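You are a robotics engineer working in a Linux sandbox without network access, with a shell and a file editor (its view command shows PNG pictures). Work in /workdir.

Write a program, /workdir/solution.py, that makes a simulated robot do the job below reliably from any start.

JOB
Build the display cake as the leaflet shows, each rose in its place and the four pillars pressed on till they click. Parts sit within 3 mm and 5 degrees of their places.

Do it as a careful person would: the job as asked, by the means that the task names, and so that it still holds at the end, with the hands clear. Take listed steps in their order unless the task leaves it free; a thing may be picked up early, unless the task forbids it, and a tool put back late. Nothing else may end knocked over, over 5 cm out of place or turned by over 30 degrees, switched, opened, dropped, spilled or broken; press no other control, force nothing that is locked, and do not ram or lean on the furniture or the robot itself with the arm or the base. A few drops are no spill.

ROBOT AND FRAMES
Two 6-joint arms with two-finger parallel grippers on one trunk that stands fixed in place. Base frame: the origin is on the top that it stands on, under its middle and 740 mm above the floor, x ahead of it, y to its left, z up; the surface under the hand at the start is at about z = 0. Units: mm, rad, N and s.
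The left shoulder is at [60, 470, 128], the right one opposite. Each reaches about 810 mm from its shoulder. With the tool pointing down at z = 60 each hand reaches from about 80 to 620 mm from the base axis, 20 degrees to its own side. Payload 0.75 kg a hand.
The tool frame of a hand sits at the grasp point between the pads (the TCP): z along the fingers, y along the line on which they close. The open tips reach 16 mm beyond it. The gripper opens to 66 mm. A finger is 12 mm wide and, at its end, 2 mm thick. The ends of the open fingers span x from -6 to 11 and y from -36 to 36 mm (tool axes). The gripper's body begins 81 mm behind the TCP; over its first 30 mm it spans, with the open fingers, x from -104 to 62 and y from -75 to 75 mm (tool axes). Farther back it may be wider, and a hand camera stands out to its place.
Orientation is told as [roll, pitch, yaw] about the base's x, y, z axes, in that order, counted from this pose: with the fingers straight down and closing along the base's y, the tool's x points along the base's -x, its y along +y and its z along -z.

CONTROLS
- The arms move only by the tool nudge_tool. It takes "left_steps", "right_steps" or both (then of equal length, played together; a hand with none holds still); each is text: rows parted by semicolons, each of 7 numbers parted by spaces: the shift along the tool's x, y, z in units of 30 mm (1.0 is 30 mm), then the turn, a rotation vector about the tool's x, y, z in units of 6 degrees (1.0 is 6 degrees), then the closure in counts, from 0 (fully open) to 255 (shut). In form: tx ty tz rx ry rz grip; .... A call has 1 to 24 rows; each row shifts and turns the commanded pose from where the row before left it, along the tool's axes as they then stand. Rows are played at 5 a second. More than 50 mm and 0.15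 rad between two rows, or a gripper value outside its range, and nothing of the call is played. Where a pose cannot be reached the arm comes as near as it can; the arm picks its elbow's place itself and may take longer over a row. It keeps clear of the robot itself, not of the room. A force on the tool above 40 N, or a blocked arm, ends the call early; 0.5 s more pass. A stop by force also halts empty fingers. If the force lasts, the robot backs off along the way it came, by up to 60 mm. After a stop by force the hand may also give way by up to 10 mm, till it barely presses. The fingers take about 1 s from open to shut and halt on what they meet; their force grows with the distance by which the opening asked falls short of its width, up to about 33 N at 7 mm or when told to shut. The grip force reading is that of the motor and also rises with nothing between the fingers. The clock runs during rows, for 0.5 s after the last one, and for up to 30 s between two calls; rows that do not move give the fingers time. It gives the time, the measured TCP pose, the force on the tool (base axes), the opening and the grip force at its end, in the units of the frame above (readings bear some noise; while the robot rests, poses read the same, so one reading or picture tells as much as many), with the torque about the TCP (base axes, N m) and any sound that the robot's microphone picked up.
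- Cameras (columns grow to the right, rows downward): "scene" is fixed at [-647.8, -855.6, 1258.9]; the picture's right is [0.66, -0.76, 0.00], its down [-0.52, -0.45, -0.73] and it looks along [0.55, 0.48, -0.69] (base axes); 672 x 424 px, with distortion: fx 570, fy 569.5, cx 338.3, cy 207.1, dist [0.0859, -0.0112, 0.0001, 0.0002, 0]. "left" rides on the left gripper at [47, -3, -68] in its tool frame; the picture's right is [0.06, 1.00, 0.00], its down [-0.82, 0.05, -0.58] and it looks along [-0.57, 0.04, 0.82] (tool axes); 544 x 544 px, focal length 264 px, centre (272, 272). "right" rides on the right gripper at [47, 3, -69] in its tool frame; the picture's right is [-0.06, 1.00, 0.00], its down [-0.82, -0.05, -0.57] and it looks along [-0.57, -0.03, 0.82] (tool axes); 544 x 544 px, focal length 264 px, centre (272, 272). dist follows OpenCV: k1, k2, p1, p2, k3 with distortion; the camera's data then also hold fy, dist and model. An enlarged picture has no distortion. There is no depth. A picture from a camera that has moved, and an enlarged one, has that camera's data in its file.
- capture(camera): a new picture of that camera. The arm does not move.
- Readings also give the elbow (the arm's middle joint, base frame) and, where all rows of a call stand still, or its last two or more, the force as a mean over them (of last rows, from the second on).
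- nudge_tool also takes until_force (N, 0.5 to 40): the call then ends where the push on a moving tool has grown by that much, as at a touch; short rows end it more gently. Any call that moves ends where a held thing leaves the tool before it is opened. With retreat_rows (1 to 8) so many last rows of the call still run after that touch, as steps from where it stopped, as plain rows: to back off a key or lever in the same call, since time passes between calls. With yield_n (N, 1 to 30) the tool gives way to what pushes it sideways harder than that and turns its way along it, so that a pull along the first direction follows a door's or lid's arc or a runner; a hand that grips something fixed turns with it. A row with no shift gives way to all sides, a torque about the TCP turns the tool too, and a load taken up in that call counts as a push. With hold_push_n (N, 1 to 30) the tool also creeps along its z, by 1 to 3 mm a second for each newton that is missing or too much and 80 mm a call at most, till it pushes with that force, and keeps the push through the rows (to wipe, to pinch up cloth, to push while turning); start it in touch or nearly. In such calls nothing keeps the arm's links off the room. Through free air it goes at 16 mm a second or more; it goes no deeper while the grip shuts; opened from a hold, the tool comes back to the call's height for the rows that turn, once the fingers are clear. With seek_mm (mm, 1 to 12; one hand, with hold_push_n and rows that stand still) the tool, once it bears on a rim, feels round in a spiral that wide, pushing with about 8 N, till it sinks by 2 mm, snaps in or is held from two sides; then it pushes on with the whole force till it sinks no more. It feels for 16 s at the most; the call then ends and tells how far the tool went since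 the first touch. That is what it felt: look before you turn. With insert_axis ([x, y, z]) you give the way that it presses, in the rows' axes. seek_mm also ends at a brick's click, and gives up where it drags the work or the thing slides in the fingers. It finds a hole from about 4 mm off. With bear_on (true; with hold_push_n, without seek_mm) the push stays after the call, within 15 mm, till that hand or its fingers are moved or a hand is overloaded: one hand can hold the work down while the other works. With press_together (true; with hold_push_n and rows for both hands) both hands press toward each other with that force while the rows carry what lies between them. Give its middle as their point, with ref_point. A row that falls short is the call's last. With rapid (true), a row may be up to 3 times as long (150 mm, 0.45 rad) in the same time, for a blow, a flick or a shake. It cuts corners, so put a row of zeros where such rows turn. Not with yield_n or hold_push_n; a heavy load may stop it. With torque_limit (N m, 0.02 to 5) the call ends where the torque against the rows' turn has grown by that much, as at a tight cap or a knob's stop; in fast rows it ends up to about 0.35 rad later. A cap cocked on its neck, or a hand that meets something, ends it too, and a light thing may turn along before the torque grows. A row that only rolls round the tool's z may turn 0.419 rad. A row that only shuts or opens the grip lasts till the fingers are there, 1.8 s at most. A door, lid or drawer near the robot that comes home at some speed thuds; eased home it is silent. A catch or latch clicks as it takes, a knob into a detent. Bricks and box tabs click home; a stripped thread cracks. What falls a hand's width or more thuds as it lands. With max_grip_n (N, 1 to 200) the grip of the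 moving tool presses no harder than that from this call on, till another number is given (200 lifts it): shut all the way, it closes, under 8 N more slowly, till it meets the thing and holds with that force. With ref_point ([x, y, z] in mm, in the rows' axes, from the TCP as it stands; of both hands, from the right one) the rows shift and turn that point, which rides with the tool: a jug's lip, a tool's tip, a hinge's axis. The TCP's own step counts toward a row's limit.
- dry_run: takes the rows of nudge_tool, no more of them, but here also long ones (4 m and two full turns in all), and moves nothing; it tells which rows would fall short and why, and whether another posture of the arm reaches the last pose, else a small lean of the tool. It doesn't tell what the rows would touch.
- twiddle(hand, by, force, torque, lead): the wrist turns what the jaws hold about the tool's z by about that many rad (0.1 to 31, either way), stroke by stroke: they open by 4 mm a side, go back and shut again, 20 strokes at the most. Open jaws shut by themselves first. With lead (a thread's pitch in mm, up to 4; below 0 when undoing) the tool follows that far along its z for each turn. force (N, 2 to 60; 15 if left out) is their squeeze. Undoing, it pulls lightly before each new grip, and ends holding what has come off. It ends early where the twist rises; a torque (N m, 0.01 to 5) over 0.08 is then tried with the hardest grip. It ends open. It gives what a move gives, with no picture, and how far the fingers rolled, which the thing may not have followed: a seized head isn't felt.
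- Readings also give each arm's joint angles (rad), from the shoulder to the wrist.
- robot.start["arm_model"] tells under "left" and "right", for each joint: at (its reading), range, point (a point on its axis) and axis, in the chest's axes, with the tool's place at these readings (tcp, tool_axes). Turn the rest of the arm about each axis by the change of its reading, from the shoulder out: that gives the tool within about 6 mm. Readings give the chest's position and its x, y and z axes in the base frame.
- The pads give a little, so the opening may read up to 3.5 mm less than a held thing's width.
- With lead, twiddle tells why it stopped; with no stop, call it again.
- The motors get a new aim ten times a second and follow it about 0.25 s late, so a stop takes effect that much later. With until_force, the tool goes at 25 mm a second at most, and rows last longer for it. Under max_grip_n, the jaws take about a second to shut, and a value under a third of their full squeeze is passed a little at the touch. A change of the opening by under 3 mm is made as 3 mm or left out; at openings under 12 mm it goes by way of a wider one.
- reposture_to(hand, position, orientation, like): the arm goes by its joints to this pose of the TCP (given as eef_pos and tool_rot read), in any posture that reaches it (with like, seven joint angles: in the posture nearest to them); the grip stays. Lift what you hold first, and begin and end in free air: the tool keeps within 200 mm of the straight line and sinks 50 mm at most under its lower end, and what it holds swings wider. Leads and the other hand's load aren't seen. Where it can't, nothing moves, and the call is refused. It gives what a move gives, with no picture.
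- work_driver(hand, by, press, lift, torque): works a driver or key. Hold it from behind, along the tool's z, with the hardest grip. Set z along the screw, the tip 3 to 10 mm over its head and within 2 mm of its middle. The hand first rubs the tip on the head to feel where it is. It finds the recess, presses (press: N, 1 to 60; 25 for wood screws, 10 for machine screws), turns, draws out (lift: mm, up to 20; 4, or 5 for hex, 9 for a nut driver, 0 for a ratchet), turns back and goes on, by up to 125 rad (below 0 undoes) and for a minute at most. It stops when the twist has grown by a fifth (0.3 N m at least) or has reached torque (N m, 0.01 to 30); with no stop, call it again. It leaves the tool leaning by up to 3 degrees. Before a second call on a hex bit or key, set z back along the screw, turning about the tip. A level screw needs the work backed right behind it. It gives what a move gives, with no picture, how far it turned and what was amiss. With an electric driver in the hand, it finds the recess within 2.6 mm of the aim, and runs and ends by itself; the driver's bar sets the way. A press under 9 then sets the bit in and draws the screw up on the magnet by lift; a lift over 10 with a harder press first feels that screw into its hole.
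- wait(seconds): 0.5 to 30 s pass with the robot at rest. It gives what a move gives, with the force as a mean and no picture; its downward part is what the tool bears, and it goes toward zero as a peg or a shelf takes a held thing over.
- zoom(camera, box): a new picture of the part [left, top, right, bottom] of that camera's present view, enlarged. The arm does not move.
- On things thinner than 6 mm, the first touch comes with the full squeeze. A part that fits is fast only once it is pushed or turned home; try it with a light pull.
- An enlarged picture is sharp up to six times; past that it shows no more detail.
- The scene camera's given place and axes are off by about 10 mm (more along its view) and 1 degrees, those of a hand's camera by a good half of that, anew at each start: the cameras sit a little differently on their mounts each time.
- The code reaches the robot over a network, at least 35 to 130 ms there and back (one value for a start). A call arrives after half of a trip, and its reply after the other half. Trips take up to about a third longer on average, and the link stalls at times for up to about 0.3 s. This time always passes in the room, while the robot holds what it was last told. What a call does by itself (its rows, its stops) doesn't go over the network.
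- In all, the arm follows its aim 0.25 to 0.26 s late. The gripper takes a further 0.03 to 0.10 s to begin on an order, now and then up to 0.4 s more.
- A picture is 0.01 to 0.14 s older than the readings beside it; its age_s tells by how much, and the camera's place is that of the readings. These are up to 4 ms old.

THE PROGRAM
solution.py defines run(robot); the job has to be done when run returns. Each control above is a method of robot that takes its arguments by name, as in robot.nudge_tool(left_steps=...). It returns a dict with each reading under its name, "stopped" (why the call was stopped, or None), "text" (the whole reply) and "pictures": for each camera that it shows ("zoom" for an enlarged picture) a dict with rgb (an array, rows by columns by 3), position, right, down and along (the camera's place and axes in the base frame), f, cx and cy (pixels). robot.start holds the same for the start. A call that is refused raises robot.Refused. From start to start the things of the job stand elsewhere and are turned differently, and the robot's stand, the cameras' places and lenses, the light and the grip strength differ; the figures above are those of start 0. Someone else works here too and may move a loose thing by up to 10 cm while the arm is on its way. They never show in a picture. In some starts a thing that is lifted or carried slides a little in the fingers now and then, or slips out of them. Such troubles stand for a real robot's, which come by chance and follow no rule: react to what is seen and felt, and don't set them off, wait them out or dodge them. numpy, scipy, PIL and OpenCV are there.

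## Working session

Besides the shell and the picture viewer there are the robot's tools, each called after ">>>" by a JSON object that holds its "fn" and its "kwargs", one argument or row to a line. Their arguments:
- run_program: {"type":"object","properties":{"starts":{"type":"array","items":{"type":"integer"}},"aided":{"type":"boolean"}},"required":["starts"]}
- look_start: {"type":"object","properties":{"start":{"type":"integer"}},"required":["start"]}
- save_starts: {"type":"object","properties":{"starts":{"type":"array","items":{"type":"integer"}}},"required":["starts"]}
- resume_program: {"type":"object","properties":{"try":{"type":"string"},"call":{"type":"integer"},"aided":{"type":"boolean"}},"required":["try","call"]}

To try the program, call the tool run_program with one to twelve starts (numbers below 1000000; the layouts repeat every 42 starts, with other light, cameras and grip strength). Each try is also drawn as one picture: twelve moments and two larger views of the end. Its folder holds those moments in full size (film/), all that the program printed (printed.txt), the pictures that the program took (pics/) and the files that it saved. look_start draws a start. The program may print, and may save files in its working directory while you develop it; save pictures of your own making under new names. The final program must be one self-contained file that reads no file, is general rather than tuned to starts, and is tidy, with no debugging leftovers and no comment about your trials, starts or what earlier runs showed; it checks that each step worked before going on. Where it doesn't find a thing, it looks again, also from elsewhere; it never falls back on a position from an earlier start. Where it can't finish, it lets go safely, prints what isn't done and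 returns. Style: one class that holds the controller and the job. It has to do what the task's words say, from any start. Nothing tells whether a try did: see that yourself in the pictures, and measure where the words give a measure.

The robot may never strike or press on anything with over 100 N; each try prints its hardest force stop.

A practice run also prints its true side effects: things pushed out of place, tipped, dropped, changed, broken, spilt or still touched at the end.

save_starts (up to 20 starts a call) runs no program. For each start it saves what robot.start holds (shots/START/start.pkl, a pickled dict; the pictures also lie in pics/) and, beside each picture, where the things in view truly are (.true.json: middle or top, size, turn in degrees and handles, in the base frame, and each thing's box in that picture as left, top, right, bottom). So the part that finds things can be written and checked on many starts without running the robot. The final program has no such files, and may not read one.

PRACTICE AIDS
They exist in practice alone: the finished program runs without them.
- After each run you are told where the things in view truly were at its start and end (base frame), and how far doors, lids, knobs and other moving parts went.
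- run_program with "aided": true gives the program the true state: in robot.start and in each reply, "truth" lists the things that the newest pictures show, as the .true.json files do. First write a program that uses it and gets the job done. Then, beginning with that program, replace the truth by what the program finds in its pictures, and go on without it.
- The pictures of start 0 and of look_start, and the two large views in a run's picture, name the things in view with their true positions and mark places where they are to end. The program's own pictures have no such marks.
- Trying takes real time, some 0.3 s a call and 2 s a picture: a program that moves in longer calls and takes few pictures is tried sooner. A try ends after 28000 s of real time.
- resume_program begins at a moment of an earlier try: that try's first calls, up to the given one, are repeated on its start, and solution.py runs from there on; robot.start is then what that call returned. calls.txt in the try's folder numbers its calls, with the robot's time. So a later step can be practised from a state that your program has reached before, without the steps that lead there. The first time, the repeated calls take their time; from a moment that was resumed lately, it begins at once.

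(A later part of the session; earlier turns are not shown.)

>>> {"fn": "run_program", "kwargs": {
  "starts": [20,24,70,71,68,49]
}}

```text
start 20: the program ran to its end; ended at 1292 s after 937 calls; force stops 0; side effects: none; picture: runs/032_start20/film.png
truly, at the start (base frame, mm): bottom tier middle [300.0, 0.0, 49.0], turned -90.0 degrees; red paste rose middle [493.0, 279.0, 18.0], turned 162.0 degrees; pink paste rose middle [113.0, 146.0, 18.0], turned 50.0 degrees; yellow paste rose middle [95.0, 256.0, 18.0], turned 89.0 degrees; white paste rose middle [280.0, 264.0, 26.0], turned -90.0 degrees; upper plate middle [343.0, -217.0, 17.0], turned -93.0 degrees; top tier middle [381.0, 218.0, 24.0], turned -98.0 degrees; heart topper middle [578.0, 211.0, 31.0], turned 160.0 degrees; cake pillar middle [207.0, -212.0, 11.0], turned 75.0 degrees; cake pillar middle [120.0, -293.0, 11.0], turned 15.0 degrees; cake pillar middle [300.0, -402.0, 11.0], turned -69.0 degrees; cake pillar middle [368.0, -389.0, 11.0], turned 65.0 degrees; flower block middle [280.0, 299.0, 12.0], turned -90.0 degrees; display cake leaflet middle [569.0, -271.0, 133.0], turned -91.0 degrees
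truly, at the end (base frame, mm): bottom tier middle [299.0, -5.0, 49.0], turned -90.0 degrees; red paste rose middle [299.0, -4.0, 92.0], turned 118.0 degrees; pink paste rose middle [230.0, 50.0, 84.0], turned 141.0 degrees; yellow paste rose middle [212.0, -4.0, 84.0], turned 82.0 degrees; white paste rose middle [230.0, -57.0, 84.0], turned 165.0 degrees; upper plate middle [299.0, -5.0, 170.0], turned -90.0 degrees; top tier middle [299.0, -4.0, 189.0], turned -117.0 degrees; heart topper middle [299.0, -5.0, 232.0], turned 90.0 degrees; cake pillar middle [262.0, -40.0, 124.0], turned -110.0 degrees; cake pillar middle [334.0, -41.0, 124.0], turned -100.0 degrees; cake pillar middle [263.0, 32.0, 124.0], turned -73.0 degrees; cake pillar middle [335.0, 31.0, 124.0], turned -90.0 degrees; flower block middle [280.0, 299.0, 12.0], turned -90.0 degrees; display cake leaflet middle [569.0, -271.0, 133.0], turned -91.0 degrees
The cake is built.

start 24: the program ran to its end; ended at 1400 s after 1042 calls; force stops 0; side effects: none; picture: runs/032_start24/film.png
truly, at the start (base frame, mm): bottom tier middle [300.0, 0.0, 49.0], turned -90.0 degrees; red paste rose middle [390.0, 426.0, 22.0], turned 21.0 degrees; pink paste rose middle [481.0, 320.0, 18.0], turned 72.0 degrees; yellow paste rose middle [196.0, 175.0, 18.0], turned 160.0 degrees; white paste rose middle [270.0, 240.0, 26.0], turned -90.0 degrees; upper plate middle [373.0, -228.0, 17.0], turned -94.0 degrees; top tier middle [421.0, 200.0, 24.0], turned -97.0 degrees; heart topper middle [347.0, 370.0, 31.0], turned -76.0 degrees; cake pillar middle [82.0, -69.0, 11.0], turned -103.0 degrees; cake pillar middle [113.0, -192.0, 11.0], turned -136.0 degrees; cake pillar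 middle [231.0, -344.0, 11.0], turned 161.0 degrees; flower block middle [270.0, 275.0, 12.0], turned -90.0 degrees; display cake leaflet middle [564.0, -179.0, 133.0], turned -88.0 degrees
truly, at the end (base frame, mm): bottom tier middle [299.0, -2.0, 49.0], turned -90.0 degrees; red paste rose middle [299.0, -2.0, 92.0], turned 28.0 degrees; pink paste rose middle [231.0, 52.0, 84.0], turned -28.0 degrees; yellow paste rose middle [212.0, -1.0, 84.0], turned 44.0 degrees; white paste rose middle [231.0, -55.0, 84.0], turned 165.0 degrees; upper plate middle [300.0, -2.0, 170.0], turned 0.0 degrees; top tier middle [300.0, -2.0, 189.0], turned -117.0 degrees; heart topper middle [300.0, -2.0, 232.0], turned 89.0 degrees; cake pillar middle [263.0, -38.0, 124.0], turned -74.0 degrees; cake pillar middle [263.0, 34.0, 124.0], turned -67.0 degrees; cake pillar middle [335.0, -39.0, 124.0], turned -122.0 degrees; flower block middle [270.0, 275.0, 12.0], turned -90.0 degrees; display cake leaflet middle [564.0, -179.0, 133.0], turned -88.0 degrees
The cake is built.

start 70: the program ran to its end; ended at 1921 s after 1406 calls; force stops 0; side effects: none; picture: runs/032_start70/film.png
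truly, at the start (base frame, mm): bottom tier middle [361.0, 12.0, 49.0], turned -12.0 degrees; red paste rose middle [464.0, 350.0, 18.0], turned 39.0 degrees; pink paste rose middle [525.0, 325.0, 18.0], turned 179.0 degrees; yellow paste rose middle [397.0, 486.0, 18.0], turned 23.0 degrees; white paste rose middle [159.0, 123.0, 18.0], turned -8.0 degrees; upper plate middle [431.0, -217.0, 17.0], turned 180.0 degrees; top tier middle [437.0, 257.0, 24.0], turned -98.0 degrees; heart topper middle [113.0, 260.0, 31.0], turned -73.0 degrees; cake pillar middle [157.0, -250.0, 11.0], turned -85.0 degrees; cake pillar middle [283.0, -242.0, 11.0], turned -100.0 degrees; cake pillar middle [256.0, -370.0, 11.0], turned 158.0 degrees; cake pillar middle [397.0, -325.0, 11.0], turned -170.0 degrees; flower block middle [320.0, 325.0, 12.0], turned -90.0 degrees; display cake leaflet middle [631.0, -187.0, 133.0], turned -91.0 degrees
truly, at the end (base frame, mm): bottom tier middle [360.0, 9.0, 49.0], turned -12.0 degrees; red paste rose middle [360.0, 9.0, 92.0], turned -119.0 degrees; pink paste rose middle [292.0, -46.0, 84.0], turned 41.0 degrees; yellow paste rose middle [340.0, -76.0, 84.0], turned 1.0 degrees; white paste rose middle [397.0, -69.0, 84.0], turned -27.0 degrees; upper plate middle [359.0, 8.0, 170.0], turned 167.0 degrees; top tier middle [360.0, 8.0, 189.0], turned -123.0 degrees; heart topper middle [360.0, 8.0, 232.0], turned -15.0 degrees; cake pillar middle [317.0, -19.0, 124.0], turned -86.0 degrees; cake pillar middle [402.0, 36.0, 124.0], turned -102.0 degrees; cake pillar middle [387.0, -34.0, 124.0], turned -120.0 degrees; cake pillar middle [332.0, 52.0, 124.0], turned -88.0 degrees; flower block middle [323.0, 321.0, 12.0], turned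 -90.0 degrees
The cake is built.

start 71: the program ran to its end; ended at 1512 s after 1080 calls; force stops 0; side effects: none; picture: runs/032_start71/film.png
truly, at the start (base frame, mm): bottom tier middle [317.0, 7.0, 49.0], turned -87.0 degrees; red paste rose middle [371.0, 407.0, 18.0], turned 157.0 degrees; pink paste rose middle [140.0, 145.0, 18.0], turned -43.0 degrees; yellow paste rose middle [543.0, 79.0, 18.0], turned -96.0 degrees; white paste rose middle [351.0, 481.0, 18.0], turned 63.0 degrees; upper plate middle [365.0, -225.0, 17.0], turned -76.0 degrees; top tier middle [568.0, 240.0, 24.0], turned 42.0 degrees; heart topper middle [388.0, 248.0, 31.0], turned -138.0 degrees; cake pillar middle [96.0, -122.0, 11.0], turned -25.0 degrees; cake pillar middle [80.0, -277.0, 11.0], turned -13.0 degrees; cake pillar middle [233.0, -440.0, 11.0], turned 40.0 degrees; cake pillar middle [221.0, -232.0, 11.0], turned 115.0 degrees; flower block middle [270.0, 275.0, 12.0], turned -90.0 degrees; display cake leaflet middle [572.0, -254.0, 133.0], turned -87.0 degrees
truly, at the end (base frame, mm): bottom tier middle [315.0, 3.0, 49.0], turned -87.0 degrees; red paste rose middle [315.0, 4.0, 92.0], turned 94.0 degrees; pink paste rose middle [244.0, 54.0, 84.0], turned -16.0 degrees; yellow paste rose middle [229.0, -1.0, 84.0], turned 6.0 degrees; white paste rose middle [250.0, -54.0, 84.0], turned 30.0 degrees; upper plate middle [316.0, 3.0, 170.0], turned 3.0 degrees; top tier middle [315.0, 3.0, 189.0], turned -6.0 degrees; heart topper middle [315.0, 3.0, 232.0], turned 92.0 degrees; cake pillar middle [353.0, -31.0, 124.0], turned -40.0 degrees; cake pillar middle [277.0, 37.0, 124.0], turned -85.0 degrees; cake pillar middle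 [281.0, -35.0, 124.0], turned -88.0 degrees; flower block middle [270.0, 277.0, 12.0], turned -90.0 degrees; display cake leaflet middle [572.0, -254.0, 133.0], turned -87.0 degrees
The cake is built.

start 68: the program ran to its end; ended at 1572 s after 1139 calls; force stops 0; side effects: none; picture: runs/032_start68/film.png
truly, at the start (base frame, mm): bottom tier middle [300.0, 0.0, 49.0], turned -90.0 degrees; red paste rose middle [164.0, 254.0, 18.0], turned 91.0 degrees; pink paste rose middle [526.0, 196.0, 18.0], turned 60.0 degrees; yellow paste rose middle [471.0, 322.0, 18.0], turned 49.0 degrees; white paste rose middle [214.0, 416.0, 18.0], turned 37.0 degrees; upper plate middle [375.0, -215.0, 17.0], turned -90.0 degrees; top tier middle [400.0, 201.0, 24.0], turned -87.0 degrees; heart topper middle [361.0, 312.0, 31.0], turned -1.0 degrees; cake pillar middle [267.0, -269.0, 11.0], turned -96.0 degrees; cake pillar middle [297.0, -369.0, 11.0], turned -27.0 degrees; cake pillar middle [264.0, -166.0, 11.0], turned 164.0 degrees; cake pillar middle [163.0, -232.0, 11.0], turned -75.0 degrees; flower block middle [270.0, 275.0, 12.0], turned -90.0 degrees; display cake leaflet middle [559.0, -312.0, 133.0], turned -91.0 degrees
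truly, at the end (base frame, mm): bottom tier middle [299.0, -4.0, 49.0], turned -90.0 degrees; red paste rose middle [298.0, -4.0, 92.0], turned 73.0 degrees; pink paste rose middle [231.0, 51.0, 84.0], turned 40.0 degrees; yellow paste rose middle [211.0, -3.0, 84.0], turned 163.0 degrees; white paste rose middle [230.0, -57.0, 84.0], turned 62.0 degrees; upper plate middle [299.0, -4.0, 170.0], turned 0.0 degrees; top tier middle [299.0, -5.0, 189.0], turned -98.0 degrees; heart topper middle [299.0, -5.0, 232.0], turned -91.0 degrees; cake pillar middle [263.0, 33.0, 124.0], turned -83.0 degrees; cake pillar middle [335.0, 32.0, 124.0], turned -91.0 degrees; cake pillar middle [262.0, -39.0, 124.0], turned -107.0 degrees; cake pillar middle [334.0, -40.0, 124.0], turned -100.0 degrees; display cake leaflet middle [559.0, -312.0, 133.0], turned -91.0 degrees; flower block middle [269.0, 276.0, 12.0], turned -89.0 degrees
The cake is built.

start 49: the program ran to its end; ended at 1635 s after 1296 calls; force stops 0; side effects: none; picture: runs/032_start49/film.png
truly, at the start (base frame, mm): bottom tier middle [323.0, -1.0, 49.0], turned -87.0 degrees; red paste rose middle [254.0, 246.0, 18.0], turned 24.0 degrees; pink paste rose middle [592.0, 191.0, 18.0], turned 115.0 degrees; yellow paste rose middle [519.0, 259.0, 18.0], turned 8.0 degrees; white paste rose middle [507.0, 361.0, 18.0], turned 66.0 degrees; upper plate middle [415.0, -238.0, 17.0], turned -104.0 degrees; top tier middle [422.0, 239.0, 24.0], turned 13.0 degrees; heart topper middle [508.0, 65.0, 31.0], turned -46.0 degrees; cake pillar middle [201.0, -168.0, 11.0], turned -14.0 degrees; cake pillar middle [309.0, -380.0, 11.0], turned -156.0 degrees; cake pillar middle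 [221.0, -246.0, 11.0], turned -164.0 degrees; cake pillar middle [464.0, -394.0, 11.0], turned -13.0 degrees; flower block middle [320.0, 275.0, 12.0], turned -90.0 degrees; display cake leaflet middle [623.0, -275.0, 133.0], turned -92.0 degrees
truly, at the end (base frame, mm): bottom tier middle [322.0, -4.0, 49.0], turned -87.0 degrees; red paste rose middle [322.0, -4.0, 92.0], turned 51.0 degrees; pink paste rose middle [251.0, 47.0, 84.0], turned 89.0 degrees; yellow paste rose middle [236.0, -8.0, 84.0], turned -28.0 degrees; white paste rose middle [257.0, -61.0, 84.0], turned -95.0 degrees; upper plate middle [322.0, -4.0, 170.0], turned -88.0 degrees; top tier middle [321.0, -4.0, 189.0], turned -32.0 degrees; heart topper middle [320.0, -4.0, 232.0], turned -88.0 degrees; cake pillar middle [356.0, 34.0, 124.0], turned -100.0 degrees; cake pillar middle [288.0, -41.0, 124.0], turned -91.0 degrees; cake pillar middle [284.0, 31.0, 124.0], turned -74.0 degrees; cake pillar middle [359.0, -38.0, 124.0], turned -124.0 degrees; flower block middle [319.0, 276.0, 12.0], turned -90.0 degrees; display cake leaflet middle [623.0, -275.0, 133.0], turned -92.0 degrees
The cake is built.
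```

```bash
cd /workdir; cat dev/ev.sh; for d in runs/032_*; do echo "## $d"; grep -E "PUT IN|afresh|already|lost|found|pick \(False|GIVE|insert False|NOTE.*thud|None" $d/log.txt | grep -v "NOTE None" | cut -c1-130 | awk '{printf "%s ;; ", $0} END{print ""}' | sed 's/tilt [0-9.]* az [-0-9]* head [-0-9.]*//g; s/  */ /g' | cut -c1-2600; done
```

```text
#!/bin/bash
for d in "$@"; do echo "## $d $(grep -c 'insert False' $d/log.txt) failed inserts, $(grep -c '> put_down' $d/log.txt) put downs, $(grep 'real time' $d/log.txt | awk '{print int($6)" real",int($8)" cpu"}')"; grep -E "INJECT|follow_cake|misfit|GIVE|lost|NOTE|travel failed|not permitted|cake not seen|spot_near|plan None|inspect None|pick \(False|watch None|push_clear|press False|in hand False|Error|add .* False" $d/log.txt | grep -v "heard: snap'\]" | cut -c1-${W:-150}; done
## runs/032_start20
[114 243 v33] found yellow rose [ 94.7 255.5 0.6] ;; [114 243 v33] already in block ['white rose'] ;; [115 250 v33] ######## afresh ;; [152 331 v44] found red rose [500.1 298.1 18.5] ;; [183 369 v47] put_down None ;; [189 376 v49] found red rose [408.5 316.7 18.5] ;; [254 457 v65] found pink rose [112.6 145.4 0.6] ;; [312 527 v81] found yellow rose [ 94.9 255.6 0.5] ;; [374 600 v97] found white rose [280. 263.4 8. ] ;; [452 692 v113] found pillar [ 349.9 -423.6 13.5] ;; [524 780 v127] found pillar [ 284.7 -368.3 12.1] ;; [586 861 v141] found pillar [ 82.3 -302. 12.8] ;; [649 942 v155] found pillar [ 195.5 -248. 12.4] ;; [677 980 v158] put_down None ;; [684 989 v160] found pillar [ 279. -327. 11.9] ;; [745 1066 v174] found upper plate [ 341.4 -217.5 -0.4] ;; [813 1145 v190] found top tier [380.6 217.1 -0.1] ;; [877 1217 v206] found topper [577.6 209.6 1.2] ;; 
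## runs/032_start24
[112 237 v32] found red rose [394.8 428.4 43.9] ;; [112 237 v32] already in block ['white rose'] ;; [113 241 v32] ######## afresh ;; [152 323 v43] found red rose [394.6 428.1 44.5] ;; [158 332 v45] found red rose [394.8 428.4 43.9] ;; [188 371 v48] put_down None ;; [195 382 v50] found red rose [192.7 322.9 19.4] ;; [258 452 v66] found pink rose [485.3 321.9 0.4] ;; [322 527 v82] found yellow rose [199.5 177.6 0.4] ;; [391 607 v98] found white rose [273.9 242.2 8. ] ;; [453 681 v114] found pillar [ 269.3 -353.9 13. ] ;; [519 765 v128] found pillar [ 142.3 -163.3 13. ] ;; [548 802 v131] put_down None ;; [555 811 v133] found pillar [ 259.4 -268.5 12.3] ;; [619 890 v147] found pillar [ 179.5 -267. 13. ] ;; [646 927 v150] put_down None ;; [653 936 v152] found pillar [ 218.5 -308.8 12. ] ;; [718 1020 v166] found pillar [ 93.7 -30.6 12.5] ;; [748 1063 v169] put_down None ;; [755 1072 v171] found pillar [ 256.7 -360.7 11.7] ;; [817 1147 v185] found upper plate [ 375.2 -225.6 0. ] ;; [880 1222 v201] found top tier [425.1 201.6 0.1] ;; [939 1281 v213] insert False ;; [979 1321 v223] found topper [351.2 372.9 1.2] ;; 
## runs/032_start49
[111 214 v33] found pink rose [594.2 191.4 0.4] ;; [118 223 v35] lost pink rose [594.7 191.4 0.4] ;; [118 223 v35] found pink rose [617.8 132.7 33.3] ;; [118 223 v35] found white rose [509.1 360.8 0.8] ;; [126 240 v37] found pink rose [594.2 191.5 0.4] ;; [126 240 v37] inspect None ;; [132 248 v39] found yellow rose [521.3 258.6 0.6] ;; [167 288 v42] PUT IN BLOCK yellow rose -95 ;; [174 298 v44] found red rose [247.2 265.5 19.8] ;; [202 336 v47] put_down None ;; [208 344 v49] lost pink rose [593.9 192.1 0.8] ;; [208 344 v49] found red rose [427.9 387.3 19.7] ;; [208 344 v49] found pink rose [637.5 153.9 33.4] ;; [214 357 v51] found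 pink rose [593.9 191.7 0.5] ;; [214 357 v51] inspect None ;; [248 403 v54] PUT IN BLOCK red rose -35 ;; [255 415 v56] found white rose [509. 360.9 0.6] ;; [296 459 v59] PUT IN BLOCK white rose 25 ;; [303 469 v61] found pink rose [593.9 191.6 0.3] ;; [341 514 v64] PUT IN BLOCK pink rose 90 ;; [343 521 v64] ######## afresh ;; [381 593 v75] found red rose [321.9 238.9 8. ] ;; [387 603 v77] found red rose [322.3 237.6 7.9] ;; [449 670 v93] found pink rose [322.5 364.1 8. ] ;; [509 738 v109] found yellow rose [321.9 179.5 8. ] ;; [696 935 v153] found white rose [322.5 300.3 8. ] ;; [761 1010 v169] found pillar [ 167.1 -160.6 12.8] ;; [825 1085 v183] found pillar [ 259.9 -236. 12.8] ;; [889 1162 v197] found pillar [ 430.2 -386.3 13. ] ;; [922 1202 v200] put_down None ;; [929 1209 v202] found pillar [ 137.6 -313.6 12.3] ;; [990 1281 v216] found pillar [ 346. -364.7 12.8] ;; [1019 1316 v219] put_down None ;; [1026 1325 v221] found pillar [ 228. -222.2 11.8] ;; [1088 1395 v235] found upper plate [ 418.1 -238. 0.1] ;; [1158 1484 v255] found top tier [424.3 238.8 0.2] ;; [1234 1569 v271] found topper [510.3 64.9 1. ] ;; 
## runs/032_start68
[113 240 v33] found pink rose [527. 191.4 0.5] ;; [120 253 v35] found white rose [217.1 415.1 0.3] ;; [156 310 v38] PUT IN BLOCK white rose -95 ;; [163 321 v40] found pink rose [526.8 191.4 0.3] ;; [206 374 v43] PUT IN BLOCK pink rose -35 ;; [213 385 v45] found red rose [143.5 253.1 19.1] ;; [254 439 v48] PUT IN BLOCK red rose 25 ;; [261 452 v50] found yellow rose [473. 318.1 0.6] ;; [298 495 v53] PUT IN BLOCK yellow rose 90 ;; [300 501 v53] ######## afresh ;; [340 584 v64] found red rose [271.7 299.3 8. ] ;; [346 596 v66] found red rose [271.5 299.3 8. ] ;; [411 672 v82] found pink rose [271.3 239.4 8. ] ;; [473 748 v98] found yellow rose [271.8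 365.2 8. ] ;; [537 830 v114] found white rose [271. 180.4 8. ] ;; [603 911 v130] found pillar [ 257.6 -353.4 12.9] ;; [673 995 v144] found pillar [ 266.1 -233.1 12.9] ;; [748 1090 v158] found pillar [ 149.4 -195.9 13.2] ;; [812 1176 v172] found pillar [ 296.6 -178.5 12.8] ;; [843 1219 v175] put_down None ;; [849 1227 v177] found pillar [ 223.3 -399.5 12.2] ;; [894 1281 v187] insert False ;; [940 1330 v195] found upper plate [ 370.9 -217.7 -0.3] ;; [1005 1411 v211] found top tier [400.8 197.6 0.4] ;; [1076 1488 v227] found topper [362.4 309.5 0.3] ;; 
## runs/032_start70
[112 241 v33] found yellow rose [396.2 484.8 0.4] ;; [154 290 v36] PUT IN BLOCK yellow rose -95 ;; [162 301 v38] found white rose [158.2 121.4 0.9] ;; [199 344 v41] PUT IN BLOCK white rose -35 ;; [207 356 v43] found pink rose [524. 323.9 0.2] ;; [240 400 v46] PUT IN BLOCK pink rose 25 ;; [248 413 v48] found red rose [449.3 365.3 18.8] ;; [274 445 v51] put_down None ;; [280 452 v53] found red rose [450.3 370.5 19. ] ;; [306 488 v56] GIVE UP left 35.5 ;; [322 513 v58] put_down None ;; [328 522 v60] found red rose [143.6 57.1 19.4] ;; [368 578 v63] GIVE UP left 35.0 ;; [382 596 v65] put_down None ;; [389 605 v67] found red rose [187.5 303.9 19.9] ;; [425 653 v70] PUT IN BLOCK red rose 90 ;; [427 660 v70] ######## afresh ;; [466 744 v81] found red rose [319.9 412.6 8.1] ;; [472 755 v83] found red rose [320.5 414.2 8. ] ;; [497 790 v89] turn changed None ;; [497 790 v89] fit_part None ;; [497 790 v89] GIVE UP left 35.4 ;; [514 816 v91] put_down None ;; [521 825 v93] found red rose [440.7 354. 2.7] ;; [591 912 v109] found pink rose [322.4 342.4 8. ] ;; [656 990 v125] found yellow rose [321.2 223.7 8. ] ;; [734 1080 v141] found white rose [321.3 284.5 8. ] ;; [797 1154 v157] found pillar [ 288.8 -206.8 13.1] ;;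 [861 1238 v171] found pillar [ 433.1 -320.2 12.6] ;; [925 1322 v185] found pillar [ 290.2 -385.4 12.9] ;; [953 1362 v188] put_down None ;; [959 1370 v190] found pillar [ 273.4 -274.1 11.6] ;; [1030 1463 v204] found pillar [ 153.5 -214.6 13.1] ;; [1061 1507 v207] put_down None ;; [1068 1516 v209] found pillar [ 225.6 -371. 12.3] ;; [1135 1597 v223] found upper plate [ 430.2 -218.5 0.4] ;; [1198 1672 v239] found top tier [435.5 255.2 0. ] ;; [1262 1746 v255] found topper [111.4 258.8 1.4] ;; [1289 1784 v258] put_down None ;; [1295 1791 v260] found topper [208.9 229.3 1.4] ;; 
## runs/032_start71
[115 248 v33] found yellow rose [541.8 82.7 0.2] ;; [122 262 v35] found yellow rose [541.8 82.5 0.4] ;; [167 318 v38] PUT IN BLOCK yellow rose -95 ;; [175 331 v40] found white rose [346.5 483.8 0.7] ;; [212 386 v43] PUT IN BLOCK white rose -35 ;; [219 398 v45] found pink rose [137.3 145.7 0.4] ;; [255 442 v48] PUT IN BLOCK pink rose 25 ;; [262 453 v50] found red rose [358.1 390.1 19.6] ;; [295 499 v53] PUT IN BLOCK red rose 90 ;; [297 505 v53] ######## afresh ;; [336 582 v64] found red rose [267.2 367. 8. ] ;; [342 592 v66] lost yellow rose [268.3 183.1 7.9] ;; [342 592 v66] found red rose [266.8 367.1 8. ] ;; [345 598 v67] found yellow rose [268.2 183.2 7.9] ;; [351 611 v69] found yellow rose [268. 182.1 8. ] ;; [414 682 v85] found pink rose [267.9 301.3 8. ] ;; [473 750 v101] found yellow rose [268.2 181.8 8. ] ;; [544 832 v117] found white rose [268.5 242.6 8. ] ;; [612 914 v133] found pillar [ 206.5 -463.7 13. ] ;; [674 990 v147] found pillar [ 44.7 -268.8 13.1] ;; [741 1077 v161] found pillar [ 61.4 -106.8 13.3] ;; [775 1140 v167] watch None (7s cpu) ;; [819 1201 v179] found pillar [ 237.8 -265.3 13.2] ;; [880 1274 v193] found upper plate [ 366. -223.3 0.1] ;; [946 1353 v209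] found top tier [566. 243.8 -0. ] ;; [1020 1437 v225] found topper [384.4 250.8 1. ] ;; 
```

```bash
cd /workdir && sed -n '/^\[509 /,/^\[696 /p' runs/032_start49/log.txt | cut -c1-200; sed -n '/^\[744 /,/^\[819 /p;/^\[741 /,/^\[819 /p' runs/032_start71/log.txt | cut -c1-200
```

```text
[509 738 v109]   found yellow rose [321.9 179.5   8. ] tilt 0.0 az 40 head 1.0
[509 738 v109] inspect [321.9 179.5   8. ] tilt 0.0 az 40 head 1.0 
[511 740 v109] plan ('left', True, 28.0, 44.0, 3.24, 'grip', '[-2.2  2.2 40.5] tilt 160.0 az -45 head 135.0', 'target', '[238.9  -5.7  66.8] tilt 0.0 az -14 head -132.0') 
[522 752 v110] pick (True, 26.9, 7.4) 
[524 753 v111] in hand True 0.99 moved [0.3 0.9 0.1 0.7 0.8 0.1] open 26.9
[524 753 v111] turn changed -135
[529 764 v112] in hand True 0.97 moved [ 0.1 -0.1 -0.2 -0.   0.1 -0. ] open 26.9
[534 772 v115] over cake q=0.90 at [ 3.3  0.7 46.6] lean [-0.3 -0.4] head -134.6 surprise [-0.3  0.2  0.5 -0.3  0.   0.1] cake moved [-0.1 -0.  -0. ]
[534 772 v115] watch ('left', 'right') 
[539 775 v117] over cake q=0.92 at [ 1.3  0.4 25.8] lean [-0.   0.1] head -134.7 surprise [ 0.1  0.1 -0.1  0.3 -0.3  0.2] cake moved [0. 0. 0.]
[545 780 v119] over cake q=0.92 at [ 0.1 -0.3 22.2] lean [-0.2  0.3] head -135.0 surprise [-0.1  0.1  0.1  0.2  0.   0.1] cake moved [ 0.1 -0.2 -0. ]
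[563 795 v119] lower (0.1, array([-0.2, -0.1,  0.1, -0. ,  0.2,  0.1]), array([ 0.1, -0.2, -0.5])) 
[566 796 v121] over cake q=0.72 at [ 1.4 -1.3  1.2] lean [-0.8  3.2] head -135.1 surprise [ 0.4  1.9  1.1  2.9 -1.9 -0. ] cake moved [-0.2  0.1  0.1]
[566 796 v121] insert True 
[566 796 v121] fit_part ('left', 'right') 
[571 801 v123] over cake q=0.80 at [ 0.7 -2.2  0.6] lean [-1.2  4.7] head -134.9 surprise [ 0.8  0.2 -0.7  1.3 -0.8  0.2] cake moved [ 0.3  0.1 -0.1]
[576 810 v123] plan ('right', True, 28.0, 44.0, 3.97, 'grip', '[ 2.2  2.2 40.5] tilt 160.0 az -135 head 45.0', 'target', '[239.   -5.8  66.8] tilt 0.0 az -9 head -42.0') 
[586 822 v124] pick (True, 26.9, 6.4) 
[588 824 v125] in hand True 0.94 moved [-0.7 -2.1 -0.3 -3.   1.7 -0.2] open 26.9
[588 824 v125] turn changed -45
[591 830 v126] in hand True 0.96 moved [-0.3 -0.3 -0.5 -0.1  0.  -0.2] open 26.9
[597 839 v129] over cake q=0.80 at [-1.3  1.9 50.2] lean [ 0.1 -0.5] head -45.3 surprise [ 0.2  0.2  0.5 -0.2  0.  -0. ] cake moved [ 0.1 -0.1  0. ]
[597 839 v129] watch ('left', 'right') 
[602 843 v131] over cake q=0.83 at [-0.8 -0.4 27.2] lean [-0.1  0.1] head -44.8 surprise [ 0.2  0.2  0.1  0.2 -0.2 -0. ] cake moved [ 0.4  0.3 -0. ]
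[612 851 v133] over cake q=0.89 at [-0.2 -0.  21.4] lean [0.2 0. ] head -45.2 surprise [-0.1 -0.1 -0.1 -0.4  0.2 -0.2] cake moved [-0.3 -0.2 -0. ]
[622 859 v133] lower (1.7, array([ 0.1,  0.7,  1.7,  0.3, -0. ,  0. ]), array([-3. , -5.9, -1.1])) 
[625 861 v135] over cake q=0.64 at [0.9 1.1 2.1] lean [-0.2 -1.6] head -44.9 surprise [-0.2  0.4  0.3  1.   1.   0.1] cake moved [-0.1 -0.2 -0. ]
[625 861 v135] insert True 
[625 861 v135] fit_part ('left', 'right') 
[630 865 v137] over cake q=0.88 at [-1.   1.6  0.4] lean [ 1.5 -3.3] head -45.1 surprise [-1.6 -0.6 -1.7 -0.   2.4 -0.2] cake moved [0.3 0.3 0.1]
[634 871 v137] plan ('right', True, 28.0, 44.0, 3.65, 'grip', '[ 2.2  2.2 40.5] tilt 160.0 az -135 head 45.0', 'target', '[239.   -5.7  66.8] tilt 0.0 az -19 head -42.0') 
[643 881 v138] pick (True, 26.9, 6.8) 
[645 882 v139] in hand True 0.95 moved [ 1.2 -0.7 -0.6 -0.2 -4.5 -0.1] open 26.9
[645 882 v139] turn changed -45
[648 884 v140] in hand True 0.96 moved [-0.2 -0.1 -0.2  0.  -0.1  0.2] open 26.9
[653 891 v143] over cake q=0.89 at [ 1.3  0.5 43.5] lean [-0.2 -0.3] head -45.2 surprise [0.3 0.3 0.5 0.1 0.4 0.1] cake moved [-0.4  0.2 -0. ]
[653 891 v143] watch ('left', 'right') 
[657 894 v145] over cake q=0.90 at [ 1.  -0.2 28. ] lean [-0.2  0.1] head -45.4 surprise [ 0.1 -0.1  0.1 -0.1 -0.1  0.1] cake moved [ 0.1 -0.1 -0. ]
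[662 898 v147] over cake q=0.89 at [ 0.5 -0.3 21.7] lean [-0.  -0.3] head -45.4 surprise [-0.1  0.1  0.  -0.   0.2 -0.3] cake moved [-0.3  0.1 -0. ]
[679 912 v147] lower (0.1, array([0.5, 0.5, 0.1, 0.1, 0.1, 0. ]), array([0.3, 0.2, 1.9])) 
[682 913 v149] over cake q=0.74 at [0.9 0.2 0.3] lean [-0.4 -0.3] head -45.2 surprise [ 0.2  0.1  0.2  0.4 -0.2 -0.1] cake moved [ 0.1 -0.3  0. ]
[682 913 v149] insert True 
[682 913 v149] fit_part ('left', 'right') 
[687 918 v151] over cake q=0.84 at [0.3 0.7 0.2] lean [ 0.7 -1.7] head -45.2 surprise [-0.8  0.3 -0.1  0.1  1.7 -0. ] cake moved [0.3 0.3 0. ]
[687 918 v151] add yellow rose True
[687 918 v151] SAVED step4
[687 918 v151] ===== white rose
[696 935 v153]   found white rose [322.5 300.3   8. ] tilt 0.0 az 98 head -0.1
[741 1077 v161]   found pillar [  61.4 -106.8   13.3] tilt 91.4 az -24 head 156.4
[741 1077 v161] inspect [  61.4 -106.8   13.3] tilt 91.4 az -24 head 156.4 
[743 1078 v161] plan ('right', True, 17.0, 33.0, 1.79, 'grip', '[-8.2  0.  48.7] tilt 125.0 az 0 head 180.0', 'target', '[352.3 -28.7  86. ] tilt 0.0 az -25 head 138.3') 
[756 1095 v162] pick (True, 14.8, 29.0) 
[758 1096 v163] in hand True 0.96 moved [ 0.1  1.9  0.2  1.2 -0.3 -5.1] open 14.8
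[758 1096 v163] turn changed 135
[764 1110 v164] in hand True 0.92 moved [ 0.2 -0.2 -0.  -0.1  0.1  1.7] open 14.8
[765 1110 v165] > follow_cake [314.3   5.2   0. ] tilt 0.0 az 0 head 3.3
[775 1140 v167] follow_cake [314.6   5.5   0. ] tilt 0.0 az 0 head 3.3 (7s cpu)
[775 1140 v167] watch None (7s cpu)
[779 1155 v168] in hand True 0.89 moved [ 0.  -0.2  0.  -0.3  0.   0.3] open 14.8
[784 1161 v171] over cake q=0.91 at [-0.9 -0.8 42.4] lean [-0.4  0.3] head 135.1 surprise [ 0.6 -0.1  0.2 -0.1  0.2 -0.4] cake moved [-0.6  0.3  0.1]
[784 1161 v171] watch ('left', 'right') 
[788 1164 v173] over cake q=0.91 at [-0.9 -0.1 23. ] lean [0.4 0.3] head 134.5 surprise [ 0.2  0.2 -0.2  0.1 -0.  -0.5] cake moved [0.2 0.2 0. ]
[793 1168 v175] over cake q=0.88 at [-0.7 -0.1 16.3] lean [0.4 0.2] head 134.8 surprise [-0.4 -0.1  0.3 -0.   0.  -0. ] cake moved [ 0.1 -0.4  0.1]
[801 1176 v175] lower (1.5, array([ 0.3, -0.4,  1.5, -0. , -0.4, -0.1]), array([-3.5, -3.8,  5.6])) 
[802 1177 v175]    pressing [0.2 0.4 1.4] lean [-0.4  0.2] [ 3.1  3.1 13.9] [ -3.  13.  14. -36. -10.  -2.] 14.8
[803 1178 v175] NOTE None ['heard: snap']
[803 1178 v175]    pressing [ 1.2 -0.6  0.1] lean [-2.   1.1] [ 2.9  4.1 18.9] [-10.  25.  18. -57.  -7.   2.] 14.8
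[804 1180 v175]    pressing [ 1.4 -0.8  0.2] lean [-2.   1.3] [-3.9 -1.8 -1. ] [-0. -5.  4.  6. -6. -5.] 14.8
[804 1180 v175] press True
[804 1180 v175] insert True 
[804 1180 v175] fit_part ('left', 'right') (9s cpu)
[809 1184 v177] over cake q=0.90 at [ 0.2 -0.2  0.4] lean [-0.1  0.3] head 136.3 surprise [ 1.6  0.4  0.3  0.5 -2.1  0.4] cake moved [-0.2  0.1 -0. ]
[809 1184 v177] add pillar True
[809 1184 v177] SAVED step8
[809 1184 v177] ===== pillar
[819 1201 v179]   found pillar [ 237.8 -265.3   13.2] tilt 91.2 az 116 head -68.8
```

```bash
cd /workdir && W=130 dev/ev.sh runs/029_start{21,22,23,25,26,27,28,29,57} | grep -v "misfit" | cut -c1-130 | head -70; grep -h misfit runs/029_*/log.txt runs/032_*/log.txt | awk '{printf "%d ", $7}'
```

```text
## runs/029_start21 1 failed inserts, 2 put downs, 1226 real 118 cpu
## runs/029_start22 1 failed inserts, 3 put downs, 1333 real 125 cpu
[36 72 v10] travel failed left [326.97 -67.87 191.74]
[443 693 v112] not permitted right [ 221.7 -464.6   18.4] tilt 138.8 az -96 head -96.3
[445 695 v112] not permitted right [ 220.8 -473.    19.6] tilt 148.8 az -96 head -96.3
[488 750 v118] pick (False, 32.9, 0.0) 
[575 859 v134] inspect None 
## runs/029_start23 0 failed inserts, 3 put downs, 1291 real 115 cpu
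[58 119 v17] cake not seen right
[62 124 v18] cake not seen right
[783 1093 v182] GIVE UP left 36.4
## runs/029_start25 0 failed inserts, 5 put downs, 1408 real 143 cpu
[218 366 v58] spot_near pink rose 2 3 [] 6s
[218 366 v58] inspect None (7s cpu)
[293 466 v78] pick (False, 44.5, 0.1) 
[299 474 v80] inspect None 
## runs/029_start26 0 failed inserts, 1 put downs, 1273 real 131 cpu
[185 327 v52] spot_near pink rose 2 3 [('[527.3 191.5   0.4] tilt 0.8 az 151 head 4.8', np.float64(0.62)), ('[527.5 191.7   0.4] t
[803 1064 v183] GIVE UP left 34.9
[820 1093 v187] spot_near top tier 4 7 [('[295.4  -9.9 165.2] tilt 0.0 az -130 head 1.2', np.float64(0.89)), ('[295.3  -9.9 165.2]
[827 1112 v189] spot_near top tier 2 3 [('[295.4  -9.8 165.3] tilt 0.1 az -109 head -5.5', np.float64(0.86)), ('[295.4  -9.8 165.3
## runs/029_start27 5 failed inserts, 3 put downs, 1468 real 137 cpu
[64 119 v18] cake not seen right
[394 553 v88] pick (False, 43.9, 0.0) 
[841 1078 v177] NOTE stopped in row 1 (right hand): the held thing left the tool; the commanded pose is now the measured one ['sto
[841 1078 v177] travel failed right [347.92 -53.9  222.23]
[841 1078 v177] GIVE UP right 0.0
## runs/029_start28 1 failed inserts, 4 put downs, 1334 real 121 cpu
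[20 34 v5] cake not seen left
## runs/029_start29 1 failed inserts, 1 put downs, 1193 real 114 cpu
## runs/029_start57 0 failed inserts, 6 put downs, 1457 real 130 cpu
[6 9 v1] cake not seen left
[9 12 v2] cake not seen left
[12 15 v3] cake not seen left
[15 19 v4] cake not seen left
[18 23 v5] cake not seen left
[21 26 v6] cake not seen left
[68 118 v20] cake not seen right
41 132 50 108 51 48 75 61 35 46 54 38 58 50 40 107 44 
```

```bash
cd /workdir && grep -E "=====|lower|insert|press |pick|GIVE|plan|in hand|NOTE" runs/029_start27/log.txt | grep -B3 -A3 -E "insert False|pick \(False|GIVE" | cut -c1-190 | head -70; sed -n '/^\[783 /,+0p;/^\[76[0-9] /,/^\[79[0-9] /p' runs/029_start23/log.txt | cut -c1-170 | head -20
```

```text
[376 528 v84] insert True 
[381 532 v86] ===== white rose
[388 542 v87] plan ('left', True, 28.0, 44.0, 7.0, 'grip', '[-2.7  1.5 40.5] tilt 160.0 az -30 head 150.0', 'target', '[ 281.  -100.8   66.8] tilt 0.0 az -84 head -74.3') 
[394 553 v88] pick (False, 43.9, 0.0) 
[403 569 v89] plan ('right', True, 28.0, 44.0, 1.65, 'grip', '[-5.8  0.  38.9] tilt 140.0 az 0 head 180.0', 'target', '[ 281.  -100.8   66.8] tilt 0.0 az 15 head 45.7') 
[420 589 v90] pick (True, 26.7, 4.9) 
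[422 590 v91] in hand True 0.92 moved [ 0.4  0.1 -0.  -0.4 -0.7  0.2] open 26.7
--
[754 984 v159] in hand True 0.90 moved [-0.1 -0.2 -0.1  0.4  0.4  2.8] open 15.0
[760 995 v160] in hand True 0.90 moved [ 0.2 -0.2 -0.1 -0.4 -0.6 -0.3] open 14.8
[780 1014 v167] lower (11.0, array([ 1. , -0.2, 11. ,  0.1, -0.4, -0.3]), array([-1.7, -3.5,  7.1])) 
[780 1014 v167] insert False 
[805 1034 v171] lower (1.7, array([ 0.6, -0.4,  1.7,  0.4, -0.3, -0.7]), array([-2.8, -4.4,  9.1])) 
[807 1036 v171] NOTE None ['heard: snap']
[808 1037 v171] press True
--
[837 1074 v176] pick (True, 27.0, 28.8) 
[839 1075 v177] in hand True 0.84 moved [ 0.   0.6  0.3  0.2  0.4 -0.1] open 27.0
[841 1078 v177] NOTE stopped in row 1 (right hand): the held thing left the tool; the commanded pose is now the measured one ['stopped in row 1 (right hand): the held thing left the tool; th
[841 1078 v177] GIVE UP right 0.0
[854 1093 v180] plan ('right', True, 28.5, 44.5, 0.04, 'grip', '[-3.   0.  34.3] tilt 155.0 az 0 head 180.0', 'target', '[347.9 -50.5 153. ] tilt 0.0 az 171 head 60.0') 
[872 1112 v181] pick (True, 27.0, 29.1) 
[874 1113 v182] in hand True 0.83 moved [ 0.3  0.4  0.4  0.1  0.5 -0.3] open 27.0
--
[952 1210 v202] in hand True 0.86 moved [ 2.2  1.5 -0.6 -1.5 -2.2 -0.3] open 37.2
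[956 1218 v203] in hand True 0.84 moved [ 0.3  0.1 -0.  -0.  -0.4  0.6] open 37.2
[988 1248 v210] lower (22.9, array([ 1.5, -0.1, 22.9,  0.4, -0.9, -0.6]), array([ 3.9, -6.4,  8.3])) 
[988 1248 v210] insert False 
[1009 1266 v214] lower (4.3, array([-1. ,  0.2,  4.3,  0.1, -0.1, -0. ]), array([-2.1,  4.6, -4.2])) 
[1012 1268 v216] insert False 
[1044 1294 v220] lower (3.5, array([-0. , -0.4,  3.5, -0.1, -0.4,  0. ]), array([-0.4,  1.1, -1.6])) 
[1047 1296 v222] insert False 
[1077 1321 v226] lower (0.8, array([-0.8,  0.3,  0.8,  0.1,  0.1, -0.1]), array([-1.1,  2.4, -3.2])) 
[1080 1323 v228] insert True 
[1085 1328 v230] ===== topper
--
[1119 1374 v234] in hand True 1.00 moved [ 1.3  0.7  0.5  1.2 -0.1  0.1] open 11.2
[1124 1383 v235] in hand True 0.99 moved [ 0.1 -0.9 -4.6 -1.4 -0.1 -0.8] open 11.2
[1161 1414 v242] lower (4.1, array([-0.6,  1.2,  4.1,  0. , -0.1, -0.2]), array([-3.3,  4.5, -2.2])) 
[1164 1415 v244] insert False 
[1184 1432 v248] lower (1.9, array([-0. , -0.6,  1.9, -0.2,  0.1, -0.2]), array([ 5.2, -5.6,  1.9])) 
[1187 1434 v250] insert True 
[761 1066 v180]   found top tier [536.4 263.6  -0.1] tilt 0.4 az -159 head -0.6
[761 1066 v180] inspect [536.4 263.6  -0.1] tilt 0.4 az -159 head -0.6 
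[763 1068 v180] plan ('left', True, 40.0, 56.0, 0.76, 'grip', '[-10.7 -28.7  52.1] tilt 145.0 az -15 head 165.0', 'target', '[348.4 -46.1 165. ] tilt 0.0 az -68 head -55.
[781 1091 v181] pick (True, 36.4, 6.2) 
[783 1093 v182] in hand True 0.86 moved [ 13.9  -3.6  -2.7  -8.  -19.1  -0.9] open 36.4
[783 1093 v182] in hand True 0.86 moved [ 13.9  -3.6  -2.7  -8.  -19.1  -0.9] open 36.4
[783 1093 v182] turn changed None
[783 1093 v182] turn changed None
[783 1093 v182] fit_part None 
[783 1093 v182] fit_part None 
[783 1093 v182] GIVE UP left 36.4
[783 1093 v182] GIVE UP left 36.4
[783 1093 v182] > put_down [444.8 156.2   0. ] tilt 0.0 az 0 head -30.0
[783 1093 v182] > put_down [444.8 156.2   0. ] tilt 0.0 az 0 head -30.0
[784 1093 v183] in hand True 0.85 moved [-0.   0.  -0.   0.   0.   0.1] open 36.4
[788 1099 v184] in hand True 0.85 moved [ 0.6 -0.2 -0.1 -0.3 -0.7 -1.3] open 36.4
[793 1104 v184] lower (0.2, array([-0.4,  0.2,  0.2,  0.1,  0. ,  0.1]), array([-2.2,  1.4,  0. ])) 
```

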